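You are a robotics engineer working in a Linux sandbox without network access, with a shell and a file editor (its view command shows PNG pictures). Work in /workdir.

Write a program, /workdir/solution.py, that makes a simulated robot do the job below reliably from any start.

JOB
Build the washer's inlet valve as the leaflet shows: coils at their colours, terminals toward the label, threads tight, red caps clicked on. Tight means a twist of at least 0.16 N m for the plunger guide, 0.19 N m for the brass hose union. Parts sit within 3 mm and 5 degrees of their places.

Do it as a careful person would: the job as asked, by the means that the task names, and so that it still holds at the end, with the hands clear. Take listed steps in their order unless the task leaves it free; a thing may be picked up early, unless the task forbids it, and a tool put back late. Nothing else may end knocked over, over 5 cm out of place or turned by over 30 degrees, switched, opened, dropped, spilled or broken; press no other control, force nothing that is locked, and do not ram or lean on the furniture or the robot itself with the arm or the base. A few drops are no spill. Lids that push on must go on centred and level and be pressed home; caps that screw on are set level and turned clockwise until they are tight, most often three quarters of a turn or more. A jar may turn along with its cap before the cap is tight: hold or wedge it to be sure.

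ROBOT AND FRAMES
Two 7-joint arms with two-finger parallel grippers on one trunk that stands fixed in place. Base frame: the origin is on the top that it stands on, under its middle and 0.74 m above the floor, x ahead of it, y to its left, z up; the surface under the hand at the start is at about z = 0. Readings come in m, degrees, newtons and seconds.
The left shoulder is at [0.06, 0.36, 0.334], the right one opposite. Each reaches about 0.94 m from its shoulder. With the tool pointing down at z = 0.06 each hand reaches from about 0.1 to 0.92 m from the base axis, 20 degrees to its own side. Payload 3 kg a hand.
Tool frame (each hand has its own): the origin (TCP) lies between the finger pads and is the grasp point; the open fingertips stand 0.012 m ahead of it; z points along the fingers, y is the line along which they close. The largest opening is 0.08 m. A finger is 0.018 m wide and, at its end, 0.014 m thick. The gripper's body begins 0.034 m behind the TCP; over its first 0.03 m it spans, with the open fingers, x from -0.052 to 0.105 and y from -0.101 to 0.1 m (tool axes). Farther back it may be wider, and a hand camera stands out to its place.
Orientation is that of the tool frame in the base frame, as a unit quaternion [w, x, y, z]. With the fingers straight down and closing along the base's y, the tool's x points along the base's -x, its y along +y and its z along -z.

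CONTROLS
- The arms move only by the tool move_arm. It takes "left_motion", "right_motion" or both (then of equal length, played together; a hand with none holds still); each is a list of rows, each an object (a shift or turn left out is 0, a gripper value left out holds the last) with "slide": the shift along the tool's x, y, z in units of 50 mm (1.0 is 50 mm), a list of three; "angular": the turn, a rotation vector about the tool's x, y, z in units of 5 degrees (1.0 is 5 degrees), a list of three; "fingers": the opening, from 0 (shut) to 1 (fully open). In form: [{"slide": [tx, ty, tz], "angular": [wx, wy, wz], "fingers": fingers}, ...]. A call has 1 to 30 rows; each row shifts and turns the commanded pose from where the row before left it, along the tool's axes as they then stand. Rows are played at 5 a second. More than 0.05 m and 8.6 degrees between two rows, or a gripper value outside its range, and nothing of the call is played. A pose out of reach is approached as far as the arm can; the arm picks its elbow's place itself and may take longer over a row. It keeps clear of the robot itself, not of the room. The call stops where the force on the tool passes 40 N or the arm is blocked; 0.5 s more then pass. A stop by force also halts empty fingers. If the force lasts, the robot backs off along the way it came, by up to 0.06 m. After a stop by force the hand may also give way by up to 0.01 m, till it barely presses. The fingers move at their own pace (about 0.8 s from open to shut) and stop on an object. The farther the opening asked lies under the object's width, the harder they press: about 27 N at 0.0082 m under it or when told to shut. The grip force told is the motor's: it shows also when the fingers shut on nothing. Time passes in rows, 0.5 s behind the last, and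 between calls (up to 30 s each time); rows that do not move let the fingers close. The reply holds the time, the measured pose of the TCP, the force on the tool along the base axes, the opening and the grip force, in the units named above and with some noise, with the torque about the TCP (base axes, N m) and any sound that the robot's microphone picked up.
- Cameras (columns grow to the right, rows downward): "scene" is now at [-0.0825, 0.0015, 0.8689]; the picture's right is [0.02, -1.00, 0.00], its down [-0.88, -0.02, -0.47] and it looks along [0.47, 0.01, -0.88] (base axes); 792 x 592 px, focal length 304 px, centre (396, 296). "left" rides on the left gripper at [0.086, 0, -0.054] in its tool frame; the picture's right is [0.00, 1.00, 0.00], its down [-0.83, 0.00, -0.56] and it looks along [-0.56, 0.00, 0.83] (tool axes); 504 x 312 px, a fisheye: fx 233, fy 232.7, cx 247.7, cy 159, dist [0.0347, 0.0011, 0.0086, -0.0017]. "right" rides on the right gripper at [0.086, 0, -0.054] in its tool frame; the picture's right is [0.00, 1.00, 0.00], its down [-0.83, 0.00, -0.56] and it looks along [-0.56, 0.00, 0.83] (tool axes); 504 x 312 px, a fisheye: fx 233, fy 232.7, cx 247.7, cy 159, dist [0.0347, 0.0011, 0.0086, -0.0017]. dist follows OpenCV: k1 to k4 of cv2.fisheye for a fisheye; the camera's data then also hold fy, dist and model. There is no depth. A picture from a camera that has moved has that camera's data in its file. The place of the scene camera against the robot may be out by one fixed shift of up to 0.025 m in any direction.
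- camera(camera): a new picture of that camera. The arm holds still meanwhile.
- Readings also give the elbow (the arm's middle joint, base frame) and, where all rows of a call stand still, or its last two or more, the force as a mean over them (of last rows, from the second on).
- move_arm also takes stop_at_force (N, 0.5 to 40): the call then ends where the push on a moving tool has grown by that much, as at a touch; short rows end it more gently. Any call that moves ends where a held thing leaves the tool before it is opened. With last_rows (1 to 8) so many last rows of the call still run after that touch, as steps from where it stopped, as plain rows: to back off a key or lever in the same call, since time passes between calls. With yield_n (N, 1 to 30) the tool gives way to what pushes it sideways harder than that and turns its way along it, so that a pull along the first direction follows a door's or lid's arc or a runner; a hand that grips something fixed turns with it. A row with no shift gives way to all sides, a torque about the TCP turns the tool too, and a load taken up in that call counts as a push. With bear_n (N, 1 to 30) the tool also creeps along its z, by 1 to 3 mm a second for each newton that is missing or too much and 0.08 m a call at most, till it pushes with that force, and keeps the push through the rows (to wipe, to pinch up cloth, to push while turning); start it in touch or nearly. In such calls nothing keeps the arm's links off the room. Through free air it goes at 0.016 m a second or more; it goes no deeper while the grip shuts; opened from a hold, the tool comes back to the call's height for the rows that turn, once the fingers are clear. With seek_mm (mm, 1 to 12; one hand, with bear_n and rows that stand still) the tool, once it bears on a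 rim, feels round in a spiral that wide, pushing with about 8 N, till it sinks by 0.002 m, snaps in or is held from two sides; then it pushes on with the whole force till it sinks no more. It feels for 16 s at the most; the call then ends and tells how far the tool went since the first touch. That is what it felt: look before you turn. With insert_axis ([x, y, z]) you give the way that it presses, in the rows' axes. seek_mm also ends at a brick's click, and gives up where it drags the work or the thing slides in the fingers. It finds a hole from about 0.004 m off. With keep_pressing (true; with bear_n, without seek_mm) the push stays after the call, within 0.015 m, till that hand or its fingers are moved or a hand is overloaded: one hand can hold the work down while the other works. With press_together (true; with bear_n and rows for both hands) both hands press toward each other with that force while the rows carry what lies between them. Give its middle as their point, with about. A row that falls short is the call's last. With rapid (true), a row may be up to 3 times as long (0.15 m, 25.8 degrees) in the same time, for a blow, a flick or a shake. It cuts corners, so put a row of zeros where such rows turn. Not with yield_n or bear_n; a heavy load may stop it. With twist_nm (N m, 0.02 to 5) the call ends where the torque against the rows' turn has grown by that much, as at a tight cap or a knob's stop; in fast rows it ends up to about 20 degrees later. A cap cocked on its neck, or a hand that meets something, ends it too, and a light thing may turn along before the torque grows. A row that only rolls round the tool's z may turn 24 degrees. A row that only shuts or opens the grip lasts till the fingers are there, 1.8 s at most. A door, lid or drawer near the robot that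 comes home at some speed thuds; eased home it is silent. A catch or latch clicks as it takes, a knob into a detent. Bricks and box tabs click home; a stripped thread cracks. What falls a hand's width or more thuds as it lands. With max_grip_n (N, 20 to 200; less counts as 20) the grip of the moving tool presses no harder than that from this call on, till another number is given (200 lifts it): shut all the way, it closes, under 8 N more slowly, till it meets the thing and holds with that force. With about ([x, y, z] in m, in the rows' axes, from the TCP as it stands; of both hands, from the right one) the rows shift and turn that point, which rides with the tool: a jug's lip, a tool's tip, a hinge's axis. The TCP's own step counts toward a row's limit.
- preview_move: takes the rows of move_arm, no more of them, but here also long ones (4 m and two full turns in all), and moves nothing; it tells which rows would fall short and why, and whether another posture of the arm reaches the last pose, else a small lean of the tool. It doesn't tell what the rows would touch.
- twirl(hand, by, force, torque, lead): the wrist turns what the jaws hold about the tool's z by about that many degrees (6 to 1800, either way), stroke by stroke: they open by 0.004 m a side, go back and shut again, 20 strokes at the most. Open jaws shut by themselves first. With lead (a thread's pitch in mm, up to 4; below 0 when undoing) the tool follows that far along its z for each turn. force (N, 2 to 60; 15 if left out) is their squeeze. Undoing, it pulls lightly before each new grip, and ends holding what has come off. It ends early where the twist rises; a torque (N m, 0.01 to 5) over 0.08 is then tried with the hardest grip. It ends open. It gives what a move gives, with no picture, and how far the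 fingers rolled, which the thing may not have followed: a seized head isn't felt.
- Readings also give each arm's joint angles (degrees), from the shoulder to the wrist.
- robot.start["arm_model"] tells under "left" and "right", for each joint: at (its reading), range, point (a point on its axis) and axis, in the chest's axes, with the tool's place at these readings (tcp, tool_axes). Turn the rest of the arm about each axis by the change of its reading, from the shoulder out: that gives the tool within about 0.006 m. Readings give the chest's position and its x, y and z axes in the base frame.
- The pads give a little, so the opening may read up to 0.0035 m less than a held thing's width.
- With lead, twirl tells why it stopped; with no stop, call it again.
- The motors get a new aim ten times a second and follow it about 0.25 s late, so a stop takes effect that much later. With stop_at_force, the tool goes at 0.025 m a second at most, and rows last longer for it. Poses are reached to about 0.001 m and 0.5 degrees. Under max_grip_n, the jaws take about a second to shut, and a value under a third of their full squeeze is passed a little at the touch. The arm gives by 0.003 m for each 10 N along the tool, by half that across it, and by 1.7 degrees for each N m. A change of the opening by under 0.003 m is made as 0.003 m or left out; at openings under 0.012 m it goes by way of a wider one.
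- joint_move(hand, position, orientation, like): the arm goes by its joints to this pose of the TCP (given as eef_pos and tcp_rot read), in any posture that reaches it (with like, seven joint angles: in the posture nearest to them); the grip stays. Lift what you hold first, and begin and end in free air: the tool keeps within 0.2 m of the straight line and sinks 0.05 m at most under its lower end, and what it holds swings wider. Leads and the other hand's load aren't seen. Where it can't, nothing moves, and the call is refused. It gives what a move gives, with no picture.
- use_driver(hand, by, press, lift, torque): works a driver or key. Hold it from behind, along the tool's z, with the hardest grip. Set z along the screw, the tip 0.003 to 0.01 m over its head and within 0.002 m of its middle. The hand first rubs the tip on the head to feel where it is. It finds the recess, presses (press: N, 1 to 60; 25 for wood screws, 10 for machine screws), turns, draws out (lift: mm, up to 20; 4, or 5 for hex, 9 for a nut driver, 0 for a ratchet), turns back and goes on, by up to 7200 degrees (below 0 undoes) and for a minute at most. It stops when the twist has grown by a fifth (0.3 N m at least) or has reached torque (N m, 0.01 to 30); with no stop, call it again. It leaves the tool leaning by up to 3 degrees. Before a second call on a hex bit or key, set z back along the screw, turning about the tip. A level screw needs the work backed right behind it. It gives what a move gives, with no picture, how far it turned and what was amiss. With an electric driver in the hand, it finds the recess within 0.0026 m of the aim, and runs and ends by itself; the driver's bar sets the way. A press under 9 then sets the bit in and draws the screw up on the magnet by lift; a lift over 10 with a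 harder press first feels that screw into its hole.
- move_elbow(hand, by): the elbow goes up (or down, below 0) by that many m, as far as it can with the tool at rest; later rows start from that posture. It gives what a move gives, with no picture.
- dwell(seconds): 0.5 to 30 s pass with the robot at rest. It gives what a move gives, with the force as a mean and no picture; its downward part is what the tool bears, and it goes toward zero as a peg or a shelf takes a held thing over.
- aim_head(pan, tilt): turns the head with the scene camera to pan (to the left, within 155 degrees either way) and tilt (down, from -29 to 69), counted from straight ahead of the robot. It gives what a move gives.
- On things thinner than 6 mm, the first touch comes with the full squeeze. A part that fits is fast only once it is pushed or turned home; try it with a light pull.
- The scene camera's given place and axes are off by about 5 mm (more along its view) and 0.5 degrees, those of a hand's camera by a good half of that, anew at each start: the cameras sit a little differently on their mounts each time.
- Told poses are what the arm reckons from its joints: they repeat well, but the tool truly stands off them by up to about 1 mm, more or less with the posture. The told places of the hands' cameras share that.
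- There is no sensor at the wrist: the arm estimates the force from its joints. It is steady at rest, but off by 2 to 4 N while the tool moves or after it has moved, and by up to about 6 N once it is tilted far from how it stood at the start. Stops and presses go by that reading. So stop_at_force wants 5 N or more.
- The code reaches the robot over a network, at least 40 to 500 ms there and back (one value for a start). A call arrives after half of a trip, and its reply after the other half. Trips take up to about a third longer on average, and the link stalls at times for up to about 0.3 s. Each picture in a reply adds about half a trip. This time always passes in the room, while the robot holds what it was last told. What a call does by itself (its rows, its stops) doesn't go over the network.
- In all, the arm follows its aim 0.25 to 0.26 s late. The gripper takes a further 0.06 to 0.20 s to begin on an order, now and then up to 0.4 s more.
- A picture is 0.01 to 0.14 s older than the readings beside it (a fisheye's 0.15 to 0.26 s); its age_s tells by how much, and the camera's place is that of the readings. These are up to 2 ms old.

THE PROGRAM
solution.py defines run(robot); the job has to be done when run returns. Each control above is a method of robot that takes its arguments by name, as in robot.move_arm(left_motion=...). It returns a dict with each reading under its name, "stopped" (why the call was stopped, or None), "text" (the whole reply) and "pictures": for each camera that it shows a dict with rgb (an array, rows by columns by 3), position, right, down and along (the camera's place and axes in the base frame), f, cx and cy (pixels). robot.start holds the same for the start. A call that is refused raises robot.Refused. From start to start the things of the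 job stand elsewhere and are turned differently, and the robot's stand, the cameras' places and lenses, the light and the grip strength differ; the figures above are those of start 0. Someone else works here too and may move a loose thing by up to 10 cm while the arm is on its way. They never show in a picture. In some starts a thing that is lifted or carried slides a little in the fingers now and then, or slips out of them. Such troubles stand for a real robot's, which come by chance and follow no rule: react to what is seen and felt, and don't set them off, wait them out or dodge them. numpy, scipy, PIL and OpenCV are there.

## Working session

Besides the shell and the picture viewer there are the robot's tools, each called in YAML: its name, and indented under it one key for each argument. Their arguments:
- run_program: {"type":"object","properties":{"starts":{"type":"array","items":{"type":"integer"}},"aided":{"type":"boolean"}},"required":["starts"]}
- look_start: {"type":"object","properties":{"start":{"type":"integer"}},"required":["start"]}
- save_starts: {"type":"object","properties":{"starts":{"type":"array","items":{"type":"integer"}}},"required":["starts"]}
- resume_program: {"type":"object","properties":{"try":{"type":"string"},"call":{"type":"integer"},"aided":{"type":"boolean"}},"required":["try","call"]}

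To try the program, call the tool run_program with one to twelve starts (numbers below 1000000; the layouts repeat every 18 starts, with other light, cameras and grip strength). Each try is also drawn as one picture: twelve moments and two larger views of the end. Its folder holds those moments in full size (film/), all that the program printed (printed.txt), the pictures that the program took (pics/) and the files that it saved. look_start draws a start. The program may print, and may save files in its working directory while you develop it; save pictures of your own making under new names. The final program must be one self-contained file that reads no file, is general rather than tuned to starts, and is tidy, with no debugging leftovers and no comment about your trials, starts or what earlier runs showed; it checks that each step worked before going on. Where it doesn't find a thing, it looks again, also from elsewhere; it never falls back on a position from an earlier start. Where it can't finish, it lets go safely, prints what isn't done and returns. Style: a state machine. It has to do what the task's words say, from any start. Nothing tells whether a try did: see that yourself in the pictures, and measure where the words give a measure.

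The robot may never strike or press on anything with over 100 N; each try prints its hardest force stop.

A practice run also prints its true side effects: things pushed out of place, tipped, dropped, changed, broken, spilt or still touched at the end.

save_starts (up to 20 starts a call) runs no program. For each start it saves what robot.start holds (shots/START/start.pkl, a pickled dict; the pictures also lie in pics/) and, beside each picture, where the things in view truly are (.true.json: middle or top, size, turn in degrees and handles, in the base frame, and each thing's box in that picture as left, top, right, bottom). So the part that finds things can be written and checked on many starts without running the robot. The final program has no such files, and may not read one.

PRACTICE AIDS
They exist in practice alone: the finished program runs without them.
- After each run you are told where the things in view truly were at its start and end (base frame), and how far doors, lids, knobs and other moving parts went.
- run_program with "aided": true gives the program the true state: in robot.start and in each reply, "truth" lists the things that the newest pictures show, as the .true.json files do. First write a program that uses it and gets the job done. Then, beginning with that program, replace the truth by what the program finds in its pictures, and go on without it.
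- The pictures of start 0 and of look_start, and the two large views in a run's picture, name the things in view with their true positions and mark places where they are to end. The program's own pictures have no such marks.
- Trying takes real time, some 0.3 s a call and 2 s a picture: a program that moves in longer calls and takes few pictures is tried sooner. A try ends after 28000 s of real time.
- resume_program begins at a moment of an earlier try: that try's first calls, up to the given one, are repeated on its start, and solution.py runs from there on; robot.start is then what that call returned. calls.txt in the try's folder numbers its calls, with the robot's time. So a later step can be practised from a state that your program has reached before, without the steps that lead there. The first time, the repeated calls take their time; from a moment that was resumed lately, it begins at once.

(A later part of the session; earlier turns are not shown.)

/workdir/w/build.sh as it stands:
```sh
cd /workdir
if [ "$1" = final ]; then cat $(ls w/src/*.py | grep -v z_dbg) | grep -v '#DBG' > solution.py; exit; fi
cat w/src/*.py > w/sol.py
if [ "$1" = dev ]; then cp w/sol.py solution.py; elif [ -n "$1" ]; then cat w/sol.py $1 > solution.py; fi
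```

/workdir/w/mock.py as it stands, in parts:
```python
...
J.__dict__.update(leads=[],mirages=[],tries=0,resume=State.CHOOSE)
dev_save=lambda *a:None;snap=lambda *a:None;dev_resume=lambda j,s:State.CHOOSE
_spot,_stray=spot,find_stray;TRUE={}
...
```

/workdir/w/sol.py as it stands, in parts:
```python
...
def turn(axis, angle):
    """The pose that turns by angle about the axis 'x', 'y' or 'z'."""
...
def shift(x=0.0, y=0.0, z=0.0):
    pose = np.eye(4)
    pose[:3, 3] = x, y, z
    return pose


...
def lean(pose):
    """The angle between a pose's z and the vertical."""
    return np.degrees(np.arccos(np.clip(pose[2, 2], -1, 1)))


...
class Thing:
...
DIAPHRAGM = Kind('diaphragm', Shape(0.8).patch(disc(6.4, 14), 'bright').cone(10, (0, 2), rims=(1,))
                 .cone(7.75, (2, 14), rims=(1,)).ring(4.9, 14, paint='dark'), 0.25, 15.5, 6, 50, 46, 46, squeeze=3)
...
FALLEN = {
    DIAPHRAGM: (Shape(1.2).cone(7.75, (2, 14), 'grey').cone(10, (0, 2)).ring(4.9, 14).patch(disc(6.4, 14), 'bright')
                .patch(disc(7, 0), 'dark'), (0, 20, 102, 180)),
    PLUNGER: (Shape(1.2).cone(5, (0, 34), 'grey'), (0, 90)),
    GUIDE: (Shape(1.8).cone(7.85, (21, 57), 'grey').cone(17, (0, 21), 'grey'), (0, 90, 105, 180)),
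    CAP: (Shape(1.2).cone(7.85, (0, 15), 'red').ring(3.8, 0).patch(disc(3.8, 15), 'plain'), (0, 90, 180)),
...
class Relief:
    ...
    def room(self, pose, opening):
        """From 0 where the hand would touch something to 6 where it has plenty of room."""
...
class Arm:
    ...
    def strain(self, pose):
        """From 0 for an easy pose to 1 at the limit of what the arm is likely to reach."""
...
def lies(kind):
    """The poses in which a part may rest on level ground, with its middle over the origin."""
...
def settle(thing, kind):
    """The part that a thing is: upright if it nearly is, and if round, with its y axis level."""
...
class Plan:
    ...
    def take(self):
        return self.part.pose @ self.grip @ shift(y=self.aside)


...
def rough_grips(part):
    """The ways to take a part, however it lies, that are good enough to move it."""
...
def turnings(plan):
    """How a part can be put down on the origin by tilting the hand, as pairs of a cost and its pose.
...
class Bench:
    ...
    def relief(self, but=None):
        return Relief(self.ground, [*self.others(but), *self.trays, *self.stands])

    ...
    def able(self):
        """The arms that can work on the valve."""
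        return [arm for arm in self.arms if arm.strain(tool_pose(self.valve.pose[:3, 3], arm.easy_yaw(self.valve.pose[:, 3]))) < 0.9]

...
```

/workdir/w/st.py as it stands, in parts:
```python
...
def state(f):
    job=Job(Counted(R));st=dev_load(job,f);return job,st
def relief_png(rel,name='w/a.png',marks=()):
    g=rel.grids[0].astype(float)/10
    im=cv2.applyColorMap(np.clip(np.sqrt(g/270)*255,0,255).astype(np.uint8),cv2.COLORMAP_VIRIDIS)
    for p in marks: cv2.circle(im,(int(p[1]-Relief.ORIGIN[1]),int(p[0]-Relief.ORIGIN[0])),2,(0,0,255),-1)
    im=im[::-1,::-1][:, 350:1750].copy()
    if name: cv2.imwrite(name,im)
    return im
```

```bash
cd /workdir; sed -n 261,500p w/src/i_job.py; cat w/src/z_dbg.py; cat w/r_res.py; cat w/st.py
```

```text
        arm.go(arm.line(arm.pose, shift(z=part.skin[:, 2].max() + 20 - plan.take[2, 3]) @ plan.take, 10))
        if arm.lower(plan.take, 2.5, 8) and arm.pose[2, 3] > plan.take[2, 3] + 2:
            say('   met', six(plan.take, arm.pose), arm.reading[arm.side + '_wrist_force'], arm.reading['stopped'])  #DBG
            arm.barred.append(plan.take)
            raise Trouble('the fingers met something on their way down')
        view = arm.look()
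        before = part.pose  #DBG
        fit(part, [self.near_view, view], [1, 1, 0.7, 0, 0, 2 * bool(kind.sides)], bench.others(part), (2, 1.5, 1.2))
        snap('grasp', view, [part], part.middle)  #DBG
        hold = inverse(arm.pose) @ part.pose
        say('   grasp', rate([view], part, bench.others(part)), 'refit', six(before, part.pose), 'off', six(inverse(plan.grip), hold))  #DBG
        hold[:3, :3], hold[1, 3] = inverse(plan.grip)[:3, :3], inverse(plan.grip)[1, 3]
        for _ in range(3):
            arm.fingers(kind.width - kind.squeeze)
            say('   width', arm.opening, plan.width, arm.reading[arm.side + '_grasp_force'])  #DBG
            if arm.opening < plan.width + 2 or not plan.place:
                break
            arm.fingers(plan.opening)      # a finger has caught the wider part below
            arm.rise(1.2)
            hold[:3, 3] -= 1.2 * arm.pose[2, :3]
        bench.loose.remove(part)
        self.origin = part.pose
        self.lose(part.middle)
        if not arm.holding:
            self.mirages.append(part.middle)
        if not arm.holding or (arm.opening < plan.width - 4 and plan.place and kind is not DIAPHRAGM):
            raise Trouble(f'the fingers have not shut on the {kind.name} as they should')
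        if not arm.lift(24):
            raise Trouble(f'the {kind.name} does not come along')
        self.hold = hold
        self.look_in_hand()
        return State.INSERT if plan.place else State.SET_DOWN

    def carry(self, target):
        self.bench.travel(self.arm, target @ inverse(self.hold), apply(self.hold, self.plan.part.shape.skin[:, :3]))

    def look_in_hand(self):
        """Takes a picture, and learns from it how the part sits in the fingers, in which it may have slid."""
        view, part, tool = self.arm.look(), self.plan.part, self.arm.pose
        if not self.arm.holding:
            raise Dropped(f'the {part.kind.name} is not in the fingers')
        part.pose = tool @ self.hold
        fit_height(part, [view], np.arange(-11, 5, 1.0))
        pivot = shift(*tool[:3, 3]) @ turn('z', heading(np.cross(tool[:3, 1], UP)))
        fit(part, [view], [0.5, 0.3, 0.5, 0, 1.5, 0.3 * bool(part.kind.sides)], reaches=(3, 2, 1.2, 1.2), pivot=pivot)
        say('   in hand', rate_edges([view], part), rate([view], part), six(pivot, part.pose @ inverse(tool @ self.hold) @ pivot), self.arm.opening, self.arm.reading[self.arm.side + '_grasp_force'])  #DBG
        snap('hand', view, [part], part.middle, 70, 2)  #DBG
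        self.hold = inverse(tool) @ part.pose
        return view

    def refit_valve(self, view, others):
        """The valve's pose as the working arm reckons it here."""
        valve = Thing(VALVE, self.arm.valve)
        fit(valve, [view], [0.5, 0.5, 0.3, 0, 0, 0.15], [*self.bench.fitted, *others], (2, 1.5, 1.2))
        say('   valve', six(self.arm.valve, valve.pose))  #DBG
        return valve.pose

    def sink(self, target, leeway):
        """Lowers the part till it touches, and feels for the way in where it catches. Gives whether it got to the target."""
        arm = self.arm

        def over():
            return (arm.pose @ self.hold)[2, 3] - target[2, 3]

        arm.lower(shift(z=-2) @ target @ inverse(self.hold))
        say('   touch', over(), (arm.pose @ self.hold - target)[:2, 3], arm.reading[arm.side + '_wrist_force'], bool(arm.reading['stopped']), arm.heard)  #DBG
        if over() > leeway:
            self.look_in_hand()
        for _ in range(3):
            if over() > leeway:
                arm.press(9, seek_mm=3)
                say('   seek', over(), (arm.pose @ self.hold - target)[:2, 3], arm.reading['stopped'], arm.heard)  #DBG
            if over() > leeway:
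                arm.lower(shift(z=-2 - over()) @ arm.pose)
            if apart(arm.pose @ self.hold, target) > 5:
                return False
        return over() <= leeway

    def insert(self):
        """Lowers the part onto its place; a cap is pressed till it clicks."""
        arm, plan, kind = self.arm, self.plan, self.plan.part.kind
        self.carry(shift(z=kind.entry + 12 - kind.rest) @ plan.target)
        view = self.look_in_hand()
        self.valve = self.refit_valve(view, [plan.part])
        snap('hover', view, [plan.part, Thing(VALVE, self.valve), *self.bench.fitted], None, s=2)  #DBG
        target = self.valve @ inverse(self.bench.valve.pose) @ plan.target
        for height in (7, 3):
            arm.lower(shift(z=kind.entry + height - kind.rest) @ target @ inverse(self.hold))
        if not self.sink(target, 5 if kind is CAP else 1.5):
            arm.barred.append(plan.target @ plan.grip)
            raise Trouble(f'the {kind.name} does not go in')
        for force in (17, 24, 30):
            if kind is CAP and not arm.heard:
                arm.press(force)
                say('   press', force, (arm.pose @ self.hold - target)[:3, 3], arm.heard)  #DBG
        if kind is CAP and not arm.heard:
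            raise Trouble('the cap does not click')
        self.resume = State.CHECK
        self.let_go()
        return State.CHECK

    def let_go(self):
        self.hold = None
        self.arm.fingers(self.plan.width + 6)
        self.arm.rise(self.plan.part.shape.height - self.plan.part.kind.tips + 25)

    def set_down(self):
        """Puts the part down. Unless it was upright all along, it is then looked for anew."""
        plan, part = self.plan, self.plan.part
        self.carry(shift(z=14) @ plan.target)
        self.look_in_hand()
        self.arm.lower(shift(z=4) @ plan.target @ inverse(self.hold), 2)
        self.sink(plan.target, 6)
        part.pose = shift(*(self.arm.pose @ self.hold - plan.target)[:2, 3]) @ plan.target
        self.lose(part.middle)
        if part.upright and part.shape is part.kind.shape:
            self.bench.loose.append(part)
        self.let_go()
        return State.CHOOSE

    def seated(self, height):
        """Whether the part shows at its place with its foot at that height, if need be from other sides too."""
        bench, kind = self.bench, self.plan.part.kind
        due = self.seat(self.plan.place, height, self.valve)
        self.arm.fingers(60)
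        views, others = [self.arm.look()], bench.others()
        for yaw in (0, -70, 70, None):
            part = Thing(kind.shape, due)
            fit_height(part, views, np.arange(-4, 13, 1.0), others)
            fit(part, views, [0.5, 0.5, 1.5, 0, 0, 1.5 * bool(kind.sides)], others)
            say('   check', rate_edges(views, part, others), rate(views, part, others), six(due, part.pose))  #DBG
            snap('check', views[-1], [part, *others[:1 + len(bench.fitted)]], part.middle, 90, 2)  #DBG
            if rate_edges(views, part, others) > 0.33 and apart(part.pose, due) < 1.5 and -3.5 < part.pose[2, 3] - height < 2:
                return True
            if yaw is not None:
                views += bench.look_at(part.middle, 130, yaw)
        return False

    def check(self):
        """Looks whether the part stands at its place. If not, it is looked for like a fallen one."""
        kind = self.plan.part.kind
        if not self.seated(kind.rest):
            self.resume = State.CHOOSE
            self.lose(self.plan.target[:3, 3])
            raise Trouble(f'the {kind.name} is not seen at its place')
        return State.RUN_DOWN if kind.home < kind.rest else self.tick_off()

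    def tick_off(self):
        place = self.plan.place
        self.bench.fitted.append(Part(place.shape, self.seat(place, place.kind.home), place.kind))
        self.steps[0].remove(place)
        self.steps = [step for step in self.steps if step]
        self.tries = 0
        return State.CHOOSE

    def straddle(self, grip, width, angle):
        """Brings the open fingers down round the part at its place, turned so that a stroke has room. Gives that pose."""
        arm, kind = self.plan.arm, self.plan.part.kind
        self.bench.use(arm)
        grip = self.bench.stroke(arm, grip, width + 8, angle)
        say('   stroke', arm.split(grip)[0], self.bench.relief().room(grip, width + 8))  #DBG
        arm.fingers(width + 10)
        self.bench.travel(arm, shift(z=kind.rest + kind.shape.height + 25 - grip[2, 3]) @ grip)
        if arm.lower(shift(z=9) @ grip, 2.5, 8) or (arm.lower(grip) and arm.pose[2, 3] > grip[2, 3] + 2):
            say('   met', six(grip, arm.pose), arm.reading[arm.side + '_wrist_force'], arm.reading['stopped'])  #DBG
            raise Trouble('the fingers met something on their way down')
        return grip

    def run_down(self):
        """Spins the part down its thread by its slim top, which leaves room for long strokes."""
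        self.resume = State.RUN_DOWN
        arm, kind = self.plan.arm, self.plan.part.kind
        angle, depth = 180 if kind is GUIDE else 80, kind.rest - kind.home
        grip = self.straddle(self.seat(self.plan.place, kind.rest, self.valve) @ grip_pose(kind, 0), kind.width, angle)
        for sunk in np.arange(0, depth + 1, PITCH * angle / 360):
            arm.step(shift(z=-min(sunk, depth)) @ grip)
            arm.fingers(0, self.SLIPPING)
            stopped = arm.screw(angle, 5)
            say('   run', sunk, stopped, arm.pose[2, 3] - grip[2, 3], arm.reading[arm.side + '_wrist_force'], arm.opening, arm.heard) if stopped or arm.heard else None  #DBG
            arm.fingers(kind.width + 8)
        arm.rise(kind.shape.height - kind.tips + 20)
        return State.TIGHTEN

    def tighten(self):
        """Turns the part by its nut till the twist rises twice running, and each time on till the fingers slip."""
        arm, kind = self.plan.arm, self.plan.part.kind
        grip = self.straddle(self.seat(self.plan.place, kind.home, self.valve) @ tool_pose((0, 0, kind.shape.height - 31)), NUT, 30)
        rises = 0
        for _ in range(20):
            arm.fingers(0, self.SLIPPING)
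            rises = rises + 1 if 'torque' in (arm.screw(20, 2, twist_nm=0.2) or '') else 0
            say('   turn', rises, six(grip, arm.pose), arm.opening, (arm.reading['stopped'] or '')[:60], arm.heard)  #DBG
            arm.screw(10, 2)
            arm.fingers(NUT + 8)
            if rises == 2:
                break
            arm.step(grip)
        arm.rise(68)
        if rises < 2 or not self.seated(kind.home):
            self.tries += 4
            raise Trouble(f'the {kind.name} is not tight at its seat')
        return self.tick_off()

    def recover(self):
        """Puts a part that is still held back where it came from; else lets go and takes the hand up."""
        if self.hold is not None:
            self.plan = replace(self.plan, target=self.origin, place=None)
            return State.SET_DOWN
        arm = self.arm
        if arm and arm.pose[2, 3] < 150:
            if arm.holding:
                arm.fingers(arm.opening + 8)
            arm.rise(min(50, 155 - arm.pose[2, 3]))
        return self.resume

    def finish(self):
        """Sets down what is still held, and parks the hands."""
        if self.hold is not None:
            with contextlib.suppress(Trouble):
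                self.arm.lower(shift(z=-self.arm.pose[2, 3]) @ self.arm.pose, 2)
            self.let_go()
        for arm in self.bench.arms:
            if arm.holding:
                arm.fingers(arm.opening + 8)
            try:
                self.bench.park(arm)
            except Trouble:
                self.bench.straighten(arm)
        return State.DONE


def run(robot):
    robot = Counted(robot)  #DBG
    Job(robot).run()
#DBG-FILE
import time as _time
np.set_printoptions(suppress=True, precision=1, linewidth=220)
import os as _os
def say(*a):
    t=' '.join(f'{x:.2f}' if isinstance(x,(float,np.floating)) else str(x) for x in a)
    if _os.getcwd()=='/workdir' and _os.environ.get('DEV'): print(t)
    else: open('log.txt','a').write(t+'\n')
_n=[0]
def snap(name,view,things,centre=None,r=60,s=3):
    im=view.rgb[...,::-1].astype(np.float32);o=np.zeros(2)
    if centre is not None:
        c=view.project(centre).astype(int);im=cv2.getRectSubPix(im,(2*r+1,2*r+1),(float(c[0]),float(c[1])));o=c-r
    im=cv2.resize(np.clip(im*230/np.percentile(im,98),0,255).astype(np.uint8),None,fx=s,fy=s,interpolation=cv2.INTER_CUBIC)
    for t in things:
        for p in ((view.edges(t,[u for u in things if u is not t]+view.covers)[1]-o+0.5)*s-0.5): cv2.circle(im,(int(round(p[0])),int(round(p[1]))),0,(0,255,255),-1)
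    _n[0]+=1
    im=im[::-1,::-1].copy();cv2.putText(im,f'{_n[0]} {name}',(3,13),0,0.45,(0,0,255),1)
    cv2.imwrite(f'dbg_{_n[0]:03d}_{name.replace(" ","_")}.jpg',im)
def six(a,b):
    d=inverse(a)@b;return np.r_[d[:3,3],rotation_vector(d)]
import pickle as _pickle
RESUME=None;_t0=_os.times()[4]
class Counted:
    def __init__(self,r): self._r=r;self.n=0;self.start=r.start;self.Refused=r.Refused
    def __getattr__(self,k):
        def f(**a):
            if self.n>1700 or _os.times()[4]-_t0>1500: raise SystemExit('dev limit')
            self.n+=1;return getattr(self._r,k)(**a)
        return f
def _table(job):
    t={'robot':job.robot,'VALVE':VALVE,'RESTS':RESTS,'HOLDER':HOLDER}
    t.update({k:v for k,v in globals().items() if isinstance(v,type) and k in ('Thing','Part','Shape','Arm','Bench','Plan','View','Kind')})
    for k in [DIAPHRAGM,PLUNGER,GUIDE,BAR,CAP,LIMITER,STRAINER,UNION,*COILS.values()]: t[k.name]=k;t[k.name+' shape']=k.shape
    t.update({'S'+s.name:s for s in State});t.update({k.name+' fallen':v[0] for k,v in FALLEN.items() if v[0] is not k.shape})
    return t
def dev_save(job,state):
    if state.name not in('CHOOSE','RECOVER','SEARCH','RUN_DOWN','TIGHTEN'): return
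    ids={id(v):k for k,v in _table(job).items()}
    class P(_pickle.Pickler):
        def persistent_id(self,o): return ids.get(id(o))
    d=dict(job.__dict__);d['near_view']=None;views=job.bench.views;job.bench.views=[None]*bool(views);g=job.bench.ground
    first=not _os.path.exists('ground.npz')
    if first and np.ndim(g): np.savez_compressed('ground.npz',g=np.float16(g))
    job.bench.ground=None
    P(open(f'st_{job.robot.n}.pkl','wb')).dump((state.name,job.robot.n,d));job.bench.views=views;job.bench.ground=g
    say(f'[{job.robot.n}]') if state.name!='CHOOSE' else None
def dev_dump(job,f,obj):
    ids={id(v):k for k,v in _table(job).items()}
    class P(_pickle.Pickler):
        def persistent_id(self,o): return ids.get(id(o))
    P(open(f,'wb')).dump(obj)
def dev_read(job,f):
    t=_table(job)
    class U(_pickle.Unpickler):
        def persistent_load(self,k): return t[k]
    return U(open(f,'rb')).load()
def dev_load(job,f):
    t=_table(job)
    class U(_pickle.Unpickler):
        def persistent_load(self,k): return t[k]
    name,n,d=U(open(f,'rb')).load();job.__dict__.update(d);job.bench.ground=np.load(_os.path.dirname(f)+'/ground.npz')['g'].astype(float)
    job.robot.n=n;return State[name]
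def dev_resume(job,state):
    if not RESUME: return state
    state=dev_load(job,RESUME)
    for a in job.bench.arms: a.call('dwell',seconds=0.5)
    return state
BARS={0:(482,-1),6:(465,13),7:(471,53),9:(461,37),11:(474,-2),13:(468,38),14:(461,6),17:(460,17)}
TESTS={0:['diaphragm','plunger'],6:['red cap','plunger guide'],7:['plunger','flow limiter'],9:['strainer','blue coil'],11:['diaphragm','hose union'],13:['plunger','red cap'],14:['plunger guide','clamp bar'],17:['flow limiter','diaphragm']}
def spin(job,state,stop):
    while state is not State.DONE and not stop(state):
        dev_save(job,state)
        try: state=getattr(job,state.name.lower())()
        except (Trouble,job.robot.Refused) as t:
            say(f'!! {state.name}: {t}');job.tries+=1
            if isinstance(t,Dropped) and job.hold is not None: job.hold=None;job.lose(job.arm.pose[:3,3])
            state=State.RECOVER if job.tries<job.TRIES else State.DONE
        if state is State.FINISH: return state
    return state
def truth(job,kind,near):
    t=job.arm.reading.get('truth') or []
    t=[o for o in t if kind.name.split()[-1] in o['name'] and ('guide' in o['name'])==(kind is GUIDE)]
    say('   TRUTH',[(np.round(np.array(o['centre'])*1000),o['yaw'],o['tilt']) for o in sorted(t,key=lambda o:length(np.array(o['centre'][:2])*1000-near[:2]))[:3]])
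def run(robot):
    robot=Counted(robot);job=Job(robot);b=job.bench
    spin(job,State.FIND_VALVE,lambda s:s is State.CHOOSE);dev_save(job,State.CHOOSE)
    bar=[p for p in b.loose if p.kind is BAR][0]
    lay=min(BARS,key=lambda k:length(bar.pose[:2,3]-BARS[k]));say('layout',lay)
    rng=np.random.default_rng(lay+SEED);allp=[p for s in job.steps for p in s]
    look=Arm.look
    for name in TESTS[lay]:
        place=[p for p in allp if p.kind.name==name][int(rng.integers(sum(p.kind.name==name for p in allp)))];kind=place.kind
        every=b.loose+[s for s in b.stands if isinstance(s,Part)]
        part=max((p for p in every if p.kind is kind),key=lambda p:p.pose[0,3])
        b.stands=[s for s in b.stands if not isinstance(s,Part)]+[p for p in every if p is not part];b.loose=[part]
        job.steps=[[place]];job.tries=0;job.leads=[];job.mirages=[]
        say('#### test',name)
        spin(job,State.CHOOSE,lambda s:s in(State.INSERT,State.SET_DOWN))
        if job.hold is None: continue
        arm=job.arm;share=rng.uniform(0.1,0.75);p=job.origin[:3,3]*(1-share)+job.seat(place,0)[:3,3]*share
        load=apply(job.hold,kind.shape.skin[:,:3]);rel=b.relief()
        yaw=arm.split(arm.pose)[0]
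        goal=tool_pose((p[0],p[1],200),yaw,0 if kind is BAR else 52)
        goal=shift(z=18-rel.gap(apply(goal,np.vstack([PALM,finger_points(30),load])),9))@goal
        try: b.travel(arm,goal,load)
        except Trouble as t: say('no tilt',t)
        job.hold=None;arm.fingers(70);say('dropped at',arm.pose[:3,3]);job.lose(arm.pose[:3,3]);arm.call('dwell',seconds=3)
        t0=_os.times()[4];state=State.RECOVER
        while state not in (State.DONE,State.FINISH):
            was=state;n=[0]
            def once(s): n[0]+=1;return n[0]>1
            state=spin(job,state,once)
            if was is State.SEARCH: truth(job,kind,arm.pose[:3,3])
            if state is State.LOCATE and job.plan.place: break
            if _os.times()[4]-t0>520: break
        say('#### result',name,state.name,f'{_os.times()[4]-t0:.0f}s')
        if job.hold is not None: job.finish()
SEED=0
import os,sys,glob,re,time;os.environ['DEV']='1';os.chdir('/workdir')
exec(open('/workdir/w/sol.py').read())
class R: start={};Refused=Exception
def state(f):
    job=Job(Counted(R));st=dev_load(job,f);return job,st
def relief_png(rel,name='w/a.png',marks=()):
    g=rel.grids[0].astype(float)/10
    im=cv2.applyColorMap(np.clip(np.sqrt(g/270)*255,0,255).astype(np.uint8),cv2.COLORMAP_VIRIDIS)
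    for p in marks: cv2.circle(im,(int(p[1]-Relief.ORIGIN[1]),int(p[0]-Relief.ORIGIN[0])),2,(0,0,255),-1)
    im=im[::-1,::-1][:, 350:1750].copy()
    if name: cv2.imwrite(name,im)
    return im
```

```bash
cd /workdir; sed -i 's/snap=lambda \*a:None/snap=lambda *a,**k:None/' w/mock.py; bash w/build.sh; (timeout 500 python3 w/mock.py runs/041_start22/st_49.pkl "diaphragm:300,160,102,40" "plunger:300,60,90,10" "plunger guide:330,-150,105,200" "blue coil:300,-60,90,30" > w/m1.txt 2>&1 &) ; timeout 500 python3 w/mock.py runs/041_start21/st_49.pkl "clamp bar:440,-90,25,0" "red cap:290,-190,180,10" "flow limiter:330,-20,90,100" "strainer:200,100,101,0" "hose union:300,0,103,0" > w/m2.txt 2>&1; sleep 5; cut -c1-200 w/m1.txt | tail -40; echo; cut -c1-200 w/m2.txt | tail -40
```

```text
INSERT: mock
4s !! INSERT: mock
The next part is not found or can not be taken.
Not done: diaphragm, plunger, plunger, plunger, plunger guide, plunger guide, plunger guide, blue coil, yellow coil, green coil, clamp bar, red cap, red cap, flow limiter, strainer, hose union

SET_DOWN: mock
7s !! SET_DOWN: mock
The next part is not found or can not be taken.
Not done: clamp bar, red cap, red cap, flow limiter, strainer, hose union
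```

```bash
cd /workdir; sed 's/^say=lambda.*/say=lambda *a:_say(f"{time.time()-t0:.0f}s",*a)/' w/mock.py > w/mock2.py; timeout 500 python3 w/mock2.py runs/041_start22/st_49.pkl "diaphragm:300,160,102,40" 2>&1 | cut -c1-220 | tail -40
```

```text
2s == [49] clamp bar t0 left cost 158 at [460.5   2.3  14. ] lean 0>0 yaw -90>-75 tilt -0>-0 aside -14 to [195.5  19.8   0. ] q3 5.70
2s    locate [(0.9, array([ 0., -0.,  0.,  0.,  0.,  0.]))] []
2s    grasp 0.00 refit [0. 0. 0. 0. 0. 0.] off [14.  0.  0.  0. -0.  0.]
2s    width 28.40 28.40 20
2s    in hand 0.90 0.00 [ 0. -0.  0.  0.  0. -0.] 28.40 20
2s    in hand 0.90 0.00 [-0.  0.  0.  0.  0. -0.] 28.40 20
2s    touch -2.00 [0. 0.] [0.0, 0.0, 0.0] False snapsnapsnapsnapsnap
4s == [68] diaphragm t0 left cost 50 at [309.2 272.6   4. ] lean 0>0 yaw -30>-45 tilt 22>22 aside 0 to [363.5  57.6  46. ] q3 5.70
4s    locate [(0.9, array([ 0., -0.,  0.,  0.,  0.,  0.]))] []
4s    grasp 0.00 refit [0. 0. 0. 0. 0. 0.] off [-0.  0.  0.  0. -0.  0.]
4s    width 15.50 15.50 20
4s    in hand 0.90 0.00 [0. 0. 0. 0. 0. 0.] 15.50 20
INSERT: mock
4s !! INSERT: mock
9s search diaphragm [310.4 272.   47.8] 0.90@[300. 160.   9.]/102
12s    confirm 0.90@[300.  160.    8.9]/102 0.90@[300.  160.    8.9]/102 0.90@[300.  160.    8.9]/102 0.90@[300.  160.    8.9]/102 0.90@[300.  160.    8.9]/102 0.90@[300.  160.    8.9]/102
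13s == [102] diaphragm t0 left cost 83 at [264.3 263.6   4. ] lean 0>0 yaw -30>-45 tilt 22>22 aside 0 to [363.5  57.6  46. ] q3 5.70
13s    locate [(0.9, array([0., 0., 0., 0., 0., 0.]))] []
13s    grasp 0.00 refit [0. 0. 0. 0. 0. 0.] off [-0. -0.  0.  0. -0.  0.]
13s    width 15.50 15.50 20
13s    in hand 0.90 0.00 [0. 0. 0. 0. 0. 0.] 15.50 20
13s    in hand 0.90 0.00 [ 0. -0.  0.  0.  0. -0.] 15.50 20
13s    valve [0. 0. 0. 0. 0. 0.]
13s    touch -2.00 [ 0. -0.] [0.0, 0.0, 0.0] False snapsnapsnapsnapsnapsnap
13s    check 0.90 0.00 [0. 0. 0. 0. 0. 0.]
14s == [124] diaphragm t0 left cost 106 at [219.2 254.4   4. ] lean 0>0 yaw -30>-60 tilt 32>32 aside 0 to [363.5  -0.4  46. ] q3 5.70
14s    locate [(0.9, array([ 0., -0.,  0.,  0.,  0.,  0.]))] []
14s    grasp 0.01 refit [0. 0. 0. 0. 0. 0.] off [ 0.  0.  0.  0. -0.  0.]
14s    width 15.50 15.50 20
14s    in hand 0.90 0.01 [-0.  0.  0.  0.  0. -0.] 15.50 20
14s    in hand 0.90 0.01 [ 0.  0.  0.  0.  0. -0.] 15.50 20
14s    valve [0. 0. 0. 0. 0. 0.]
14s    touch -2.00 [0. 0.] [0.0, 0.0, 0.0] False snapsnapsnapsnapsnapsnap
14s    check 0.90 0.00 [0. 0. 0. 0. 0. 0.]
The next part is not found or can not be taken.
Not done: diaphragm, plunger, plunger, plunger, plunger guide, plunger guide, plunger guide, blue coil, yellow coil, green coil, clamp bar, red cap, red cap, flow limiter, strainer, hose union
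```

```bash
cd /workdir; cat > w/t30.py <<'E'
exec(open('/workdir/w/st.py').read())
J,_=state('runs/041_start22/st_49.pkl');b=J.bench
for a in b.arms:
    if a.mount is None: a.mount=np.eye(4)
k=DIAPHRAGM
b.loose.remove([p for p in b.loose if p.kind is k][0])
pose=shift(300,160,0)@turn('z',40)@min(lies(k),key=lambda q:abs(lean(q)-102))
part=settle(Thing(FALLEN[k][0],pose),k);b.loose.append(part)
print(part.pose.round(2))
rel=b.relief(part)
ways=rough_grips(part);print(len(ways))
for w in ways:
    r=rel.room(w.take,round(w.opening))
    print(round(w.cost),f'tilt {np.degrees(np.arcsin(w.take[2,0])):.0f}',w.take[:3,3],'w',round(w.width,1),'room',r,[round(a.strain(w.take),2) for a in b.able()],[(round(c),round(lean(t))) for c,t in turnings(w)])
relief_png(rel,marks=[part.middle])
E
python3 w/t30.py | head -100
```

```text
[[ -0.2  -0.6   0.8 294.8]
 [ -0.1   0.8   0.6 155.6]
 [ -1.    0.   -0.2  10.4]
 [  0.    0.    0.    1. ]]
144
99 tilt -28 [303.5 162.9  11.4] w 19.8 room 0 [np.float64(0.27), 0] [(641, 102), (137, 19)]
123 tilt -28 [304.6 163.8  14.1] w 19.8 room 0 [np.float64(0.27), 0] [(620, 102), (123, 19)]
147 tilt -28 [305.7 164.8  16.7] w 19.8 room 0 [np.float64(0.27), 0] [(606, 102), (109, 19)]
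154 tilt -28 [306.6 165.5  18.9] w 18.5 room 0 [np.float64(0.27), 0] [(606, 102), (98, 19)]
62 tilt -28 [306.5 165.5  10.6] w 15.3 room 0 [np.float64(0.27), 0] [(648, 102), (106, 19)]
86 tilt -28 [307.6 166.4  13.2] w 15.3 room 0 [np.float64(0.27), 0] [(627, 102), (93, 19)]
110 tilt -28 [308.7 167.3  15.9] w 15.3 room 0 [np.float64(0.27), 0] [(606, 102), (79, 19)]
130 tilt -28 [309.6 168.   18.1] w 15.3 room 0 [np.float64(0.28), 0] [(606, 102), (76, 19), (119, 12)]
91 tilt -20 [303.2 162.7  11.6] w 19.8 room 0 [np.float64(0.25), 0] [(636, 102)]
115 tilt -20 [304.  163.3  14.4] w 19.8 room 0 [np.float64(0.25), 0] [(613, 102)]
139 tilt -20 [304.7 164.   17.2] w 19.8 room 0 [np.float64(0.25), 0] [(606, 102)]
159 tilt -20 [305.4 164.5  19.6] w 19.8 room 0 [np.float64(0.25), 0] [(606, 102)]
54 tilt -20 [306.2 165.2  10.8] w 15.3 room 0 [np.float64(0.26), 0] [(643, 102)]
78 tilt -20 [306.9 165.8  13.6] w 15.3 room 0 [np.float64(0.26), 0] [(620, 102)]
102 tilt -20 [307.7 166.5  16.4] w 15.3 room 0 [np.float64(0.26), 0] [(606, 102), (154, 20)]
122 tilt -20 [308.4 167.   18.8] w 15.3 room 0 [np.float64(0.26), 0] [(606, 102), (145, 20)]
81 tilt -10 [302.7 162.3  11.8] w 19.8 room 0 [np.float64(0.23), np.float64(0.06)] [(627, 102)]
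105 tilt -10 [303.1 162.6  14.7] w 19.8 room 0 [np.float64(0.23), np.float64(0.08)] [(606, 102)]
129 tilt -10 [303.5 162.9  17.7] w 19.8 room 0 [np.float64(0.23), np.float64(0.11)] [(606, 102)]
149 tilt -10 [303.8 163.2  20.1] w 19.8 room 0 [np.float64(0.23), np.float64(0.12)] [(606, 102)]
44 tilt -10 [305.7 164.8  10.9] w 15.3 room 0 [np.float64(0.23), np.float64(0.03)] [(634, 102)]
68 tilt -10 [306.1 165.1  13.9] w 15.3 room 0 [np.float64(0.23), np.float64(0.06)] [(610, 102)]
92 tilt -10 [306.5 165.5  16.8] w 15.3 room 0 [np.float64(0.23), np.float64(0.08)] [(606, 102)]
112 tilt -10 [306.8 165.7  19.3] w 15.3 room 0 [np.float64(0.23), np.float64(0.1)] [(606, 102)]
71 tilt -0 [302.2 161.9  11.8] w 19.8 room 0 [np.float64(0.2), np.float64(0.21)] [(615, 102)]
95 tilt -0 [302.2 161.9  14.8] w 19.8 room 0 [np.float64(0.2), np.float64(0.23)] [(606, 102)]
119 tilt -0 [302.2 161.9  17.8] w 19.8 room 0 [np.float64(0.2), np.float64(0.26)] [(606, 102)]
139 tilt -0 [302.2 161.9  20.3] w 19.8 room 0 [np.float64(0.2), np.float64(0.28)] [(606, 102)]
34 tilt -0 [305.2 164.4  11. ] w 15.3 room 0 [np.float64(0.2), np.float64(0.18)] [(622, 102)]
58 tilt -0 [305.2 164.4  14. ] w 15.3 room 0 [np.float64(0.2), np.float64(0.21)] [(606, 102)]
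82 tilt -0 [305.2 164.4  17. ] w 15.3 room 0 [np.float64(0.2), np.float64(0.24)] [(606, 102)]
102 tilt -0 [305.2 164.4  19.5] w 15.3 room 0 [np.float64(0.2), np.float64(0.26)] [(606, 102)]
83 tilt 12 [301.7 161.4  11.7] w 19.8 room 0 [np.float64(0.16), np.float64(0.25)] [(629, 102)]
107 tilt 12 [301.2 161.   14.7] w 19.8 room 0 [np.float64(0.16), np.float64(0.28)] [(606, 102)]
131 tilt 12 [300.7 160.6  17.6] w 19.8 room 0 [np.float64(0.16), np.float64(0.31)] [(606, 102)]
151 tilt 12 [300.3 160.3  20.1] w 19.8 room 0 [np.float64(0.16), np.float64(0.33)] [(606, 102)]
74 tilt 12 [304.7 163.9  10.9] w 18.5 room 0 [np.float64(0.16), np.float64(0.24)] [(636, 102)]
98 tilt 12 [304.2 163.5  13.8] w 18.5 room 0 [np.float64(0.16), np.float64(0.27)] [(612, 102)]
122 tilt 12 [303.7 163.1  16.8] w 18.5 room 0 [np.float64(0.16), np.float64(0.3)] [(606, 102)]
142 tilt 12 [303.3 162.8  19.2] w 18.5 room 0 [np.float64(0.16), np.float64(0.32)] [(606, 102)]
93 tilt 22 [301.2 161.   11.6] w 19.8 room 0 [np.float64(0.33), np.float64(0.19)] [(637, 102)]
117 tilt 22 [300.4 160.3  14.3] w 19.8 room 0 [np.float64(0.34), np.float64(0.21)] [(615, 102)]
141 tilt 22 [299.5 159.6  17.1] w 19.8 room 0 [np.float64(0.35), np.float64(0.24)] [(606, 102)]
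161 tilt 22 [298.8 159.   19.4] w 19.8 room 0 [np.float64(0.35), np.float64(0.26)] [(606, 102)]
97 tilt 22 [304.2 163.6  10.7] w 19.8 room 0 [np.float64(0.29), np.float64(0.18)] [(644, 102)]
121 tilt 22 [303.4 162.8  13.5] w 19.8 room 0 [np.float64(0.3), np.float64(0.21)] [(622, 102)]
145 tilt 22 [302.5 162.1  16.3] w 19.8 room 0 [np.float64(0.31), np.float64(0.23)] [(606, 102)]
165 tilt 22 [301.8 161.5  18.6] w 19.8 room 0 [np.float64(0.32), np.float64(0.26)] [(606, 102)]
103 tilt 32 [300.8 160.7  11.3] w 19.8 room 0 [np.float64(0.63), np.float64(0.03)] [(643, 102)]
127 tilt 32 [299.6 159.7  13.8] w 19.8 room 0 [np.float64(0.64), np.float64(0.05)] [(623, 102)]
151 tilt 32 [298.4 158.7  16.4] w 19.8 room 0 [np.float64(0.66), np.float64(0.07)] [(606, 102)]
171 tilt 32 [297.4 157.8  18.5] w 19.8 room 0 [np.float64(0.67), np.float64(0.09)] [(606, 102)]
107 tilt 32 [303.8 163.2  10.5] w 19.8 room 0 [np.float64(0.59), np.float64(0.02)] [(650, 102)]
131 tilt 32 [302.6 162.2  13. ] w 19.8 room 0 [np.float64(0.6), np.float64(0.05)] [(630, 102)]
155 tilt 32 [301.4 161.2  15.5] w 19.8 room 0 [np.float64(0.62), np.float64(0.07)] [(609, 102)]
175 tilt 32 [300.4 160.3  17.7] w 19.8 room 0 [np.float64(0.63), np.float64(0.09)] [(606, 102)]
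111 tilt 40 [300.5 160.4  11. ] w 19.8 room 0 [np.float64(0.87), 0] [(646, 102)]
135 tilt 40 [299.  159.2  13.3] w 19.8 room 0 [np.float64(0.89), 0] [(627, 102)]
159 tilt 40 [297.6 158.   15.6] w 19.8 room 0 [np.float64(0.91), 0] [(609, 102)]
179 tilt 40 [296.3 156.9  17.5] w 19.8 room 0 [np.float64(0.93), 0] [(606, 102)]
115 tilt 40 [303.5 163.   10.2] w 19.8 room 0 [np.float64(0.83), 0] [(652, 102)]
139 tilt 40 [302.  161.7  12.5] w 19.8 room 0 [np.float64(0.85), 0] [(634, 102)]
163 tilt 40 [300.6 160.5  14.8] w 19.8 room 0 [np.float64(0.87), 0] [(616, 102)]
183 tilt 40 [299.3 159.4  16.7] w 19.8 room 0 [np.float64(0.89), 0] [(606, 102)]
118 tilt 47 [300.3 160.2  10.7] w 19.8 room 0 [np.float64(1.08), np.float64(0.08)] [(646, 102)]
142 tilt 47 [298.6 158.8  12.8] w 19.8 room 0 [np.float64(1.11), np.float64(0.13)] [(630, 102)]
166 tilt 47 [296.9 157.4  14.8] w 19.8 room 0 [np.float64(1.14), np.float64(0.19)] [(614, 102)]
186 tilt 47 [295.5 156.2  16.5] w 19.8 room 0 [np.float64(1.16), np.float64(0.24)] [(606, 102)]
122 tilt 47 [303.3 162.8   9.9] w 19.8 room 0 [np.float64(1.04), 0] [(653, 102)]
146 tilt 47 [301.6 161.3  11.9] w 19.8 room 0 [np.float64(1.06), np.float64(0.03)] [(637, 102)]
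170 tilt 47 [299.9 159.9  14. ] w 19.8 room 0 [np.float64(1.09), np.float64(0.09)] [(620, 102)]
190 tilt 47 [298.5 158.8  15.7] w 19.8 room 0 [np.float64(1.11), np.float64(0.14)] [(607, 102)]
99 tilt -28 [301.  160.8  11.4] w 19.8 room 0 [np.float64(0.5), np.float64(0.85)] [(641, 102)]
123 tilt -28 [299.9 159.9  14.1] w 19.8 room 0 [np.float64(0.52), np.float64(0.86)] [(620, 102)]
147 tilt -28 [298.8 159.   16.7] w 19.8 room 0 [np.float64(0.53), np.float64(0.86)] [(606, 102)]
167 tilt -28 [297.9 158.3  18.9] w 19.8 room 0 [np.float64(0.54), np.float64(0.87)] [(606, 102)]
103 tilt -28 [304.  163.3  10.6] w 19.8 room 0 [np.float64(0.47), np.float64(0.84)] [(648, 102)]
127 tilt -28 [302.9 162.4  13.2] w 19.8 room 0 [np.float64(0.48), np.float64(0.84)] [(627, 102)]
151 tilt -28 [301.8 161.5  15.9] w 19.8 room 0 [np.float64(0.49), np.float64(0.85)] [(606, 102)]
171 tilt -28 [300.9 160.8  18.1] w 19.8 room 0 [np.float64(0.51), np.float64(0.85)] [(606, 102)]
91 tilt -20 [301.3 161.1  11.6] w 19.8 room 0 [np.float64(0.27), np.float64(0.75)] [(636, 102)]
115 tilt -20 [300.5 160.5  14.4] w 19.8 room 0 [np.float64(0.28), np.float64(0.76)] [(613, 102)]
139 tilt -20 [299.8 159.8  17.2] w 19.8 room 0 [np.float64(0.29), np.float64(0.76)] [(606, 102)]
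159 tilt -20 [299.1 159.2  19.6] w 19.8 room 0 [np.float64(0.29), np.float64(0.76)] [(606, 102)]
95 tilt -20 [304.3 163.6  10.8] w 19.8 room 0 [np.float64(0.24), np.float64(0.74)] [(643, 102)]
119 tilt -20 [303.5 163.   13.6] w 19.8 room 0 [np.float64(0.24), np.float64(0.74)] [(620, 102)]
143 tilt -20 [302.8 162.3  16.4] w 19.8 room 0 [np.float64(0.25), np.float64(0.74)] [(606, 102)]
163 tilt -20 [302.1 161.8  18.8] w 19.8 room 0 [np.float64(0.26), np.float64(0.75)] [(606, 102)]
81 tilt -10 [301.8 161.5  11.8] w 19.8 room 0 [0, np.float64(0.62)] [(627, 102)]
105 tilt -10 [301.4 161.2  14.7] w 19.8 room 0 [0, np.float64(0.62)] [(606, 102)]
129 tilt -10 [301.  160.8  17.7] w 19.8 room 0 [0, np.float64(0.62)] [(606, 102)]
149 tilt -10 [300.7 160.5  20.1] w 19.8 room 0 [np.float64(0.0), np.float64(0.62)] [(606, 102)]
72 tilt -10 [304.8 164.   10.9] w 18.5 room 0 [0, np.float64(0.6)] [(634, 102)]
96 tilt -10 [304.4 163.7  13.9] w 18.5 room 0 [0, np.float64(0.61)] [(610, 102)]
120 tilt -10 [304.  163.3  16.8] w 18.5 room 0 [0, np.float64(0.61)] [(606, 102)]
```

View /workdir/w/a.png

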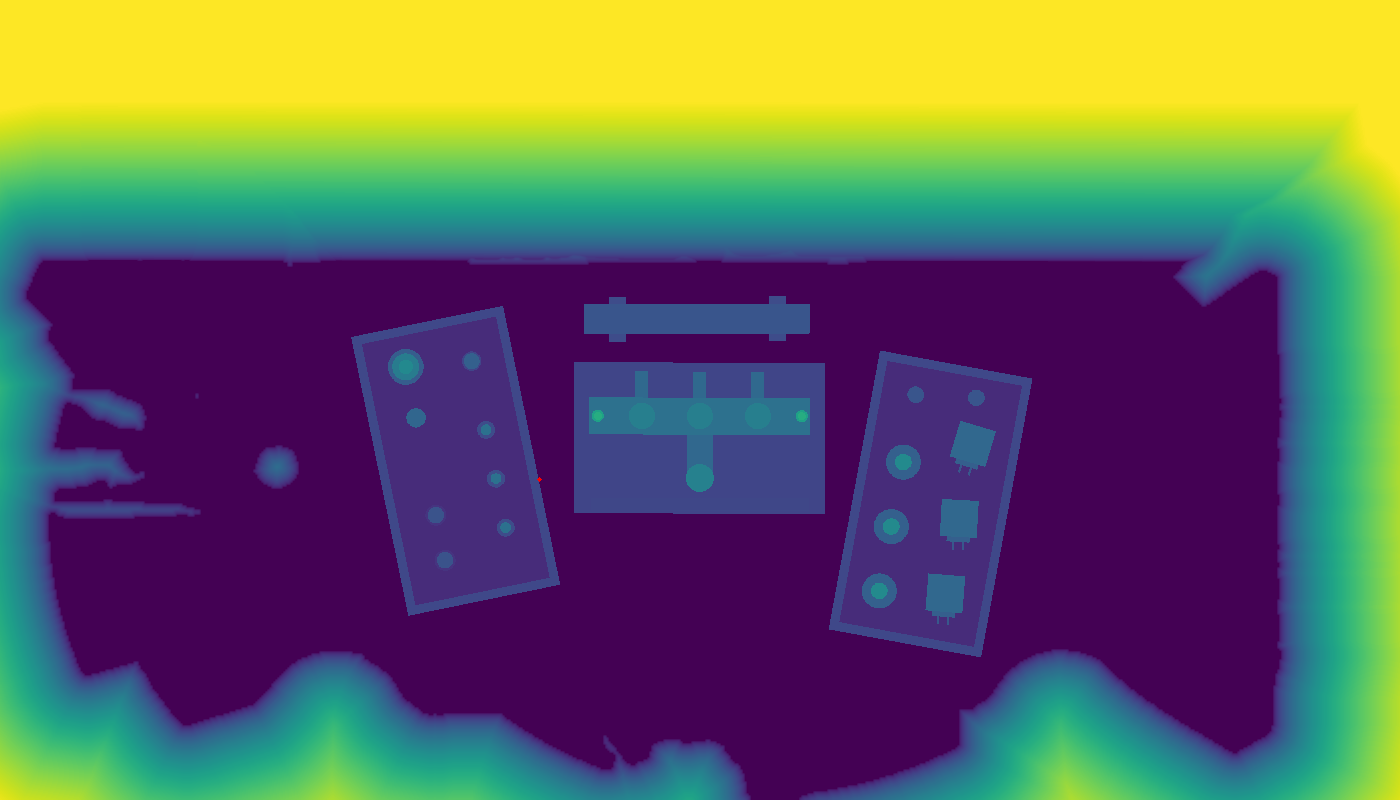

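```bash
cd /workdir; (timeout 500 python3 w/mock.py runs/041_start22/st_49.pkl "diaphragm:220,60,102,40" "plunger:290,70,90,10" "plunger guide:200,-60,105,200" "blue coil:300,-70,90,30" > w/m1.txt 2>&1 &) ; timeout 500 python3 w/mock.py runs/041_start21/st_49.pkl "clamp bar:200,0,0,0" "red cap:230,-60,180,10" "flow limiter:220,-20,90,100" "strainer:200,60,101,0" "hose union:220,0,103,0" > w/m2.txt 2>&1; sleep 15; cut -c1-200 w/m1.txt | tail -30; echo; cut -c1-200 w/m2.txt | tail -30
```

```text
(no output)
```

```bash
cd /workdir; ps aux | grep mock | head; cat w/m1.txt w/m2.txt
```

```text
agent    14421  0.0  0.0   4320  2660 ?        S    06:03   0:00 grep mock
```

```bash
cd /workdir; sed -i '2i import faulthandler;faulthandler.dump_traceback_later(100)' w/mock.py; (timeout 110 python3 -u w/mock.py runs/041_start22/st_49.pkl "diaphragm:220,60,102,40" "plunger:290,70,90,10" "plunger guide:200,-60,105,200" "blue coil:300,-70,90,30" > w/m1.txt 2>&1 &) ; timeout 110 python3 -u w/mock.py runs/041_start21/st_49.pkl "clamp bar:200,0,0,0" "red cap:230,-60,180,10" "flow limiter:220,-20,90,100" "strainer:200,60,101,0" "hose union:220,0,103,0" > w/m2.txt 2>&1; sleep 2; cut -c1-200 w/m1.txt | tail -30; echo; cut -c1-200 w/m2.txt | tail -30
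```

```text
INSERT: mock
4s !! INSERT: mock
Timeout (0:01:40)!
Thread 0x00007fa7432ae780 (most recent call first):
  File "<string>", line 43 in apply
  File "<string>", line 750 in room
  File "<string>", line 1322 in <genexpr>
  File "<string>", line 1322 in can_stand_up
  File "<string>", line 1346 in onward
  File "<string>", line 1301 in plan
  File "<string>", line 1348 in shunt
  File "<string>", line 1512 in next_plan
  File "<string>", line 1524 in choose
  File "<string>", line 1390 in run
  File "/workdir/w/mock.py", line 53 in <module>

SET_DOWN: mock
6s !! SET_DOWN: mock
INSERT: mock
44s !! INSERT: mock
91s == [643] red cap t0 right cost 1070 at [230. -60.  15.] lean 180>105 yaw 30>65 tilt -20>55 aside 0 to [188.7 -52.4  18.1] q3 0.70
Timeout (0:01:40)!
Thread 0x00007fdd930fe780 (most recent call first):
  File "<string>", line 720 in __init__
  File "__init__", line ??? in __init__
  <invalid frame>
```

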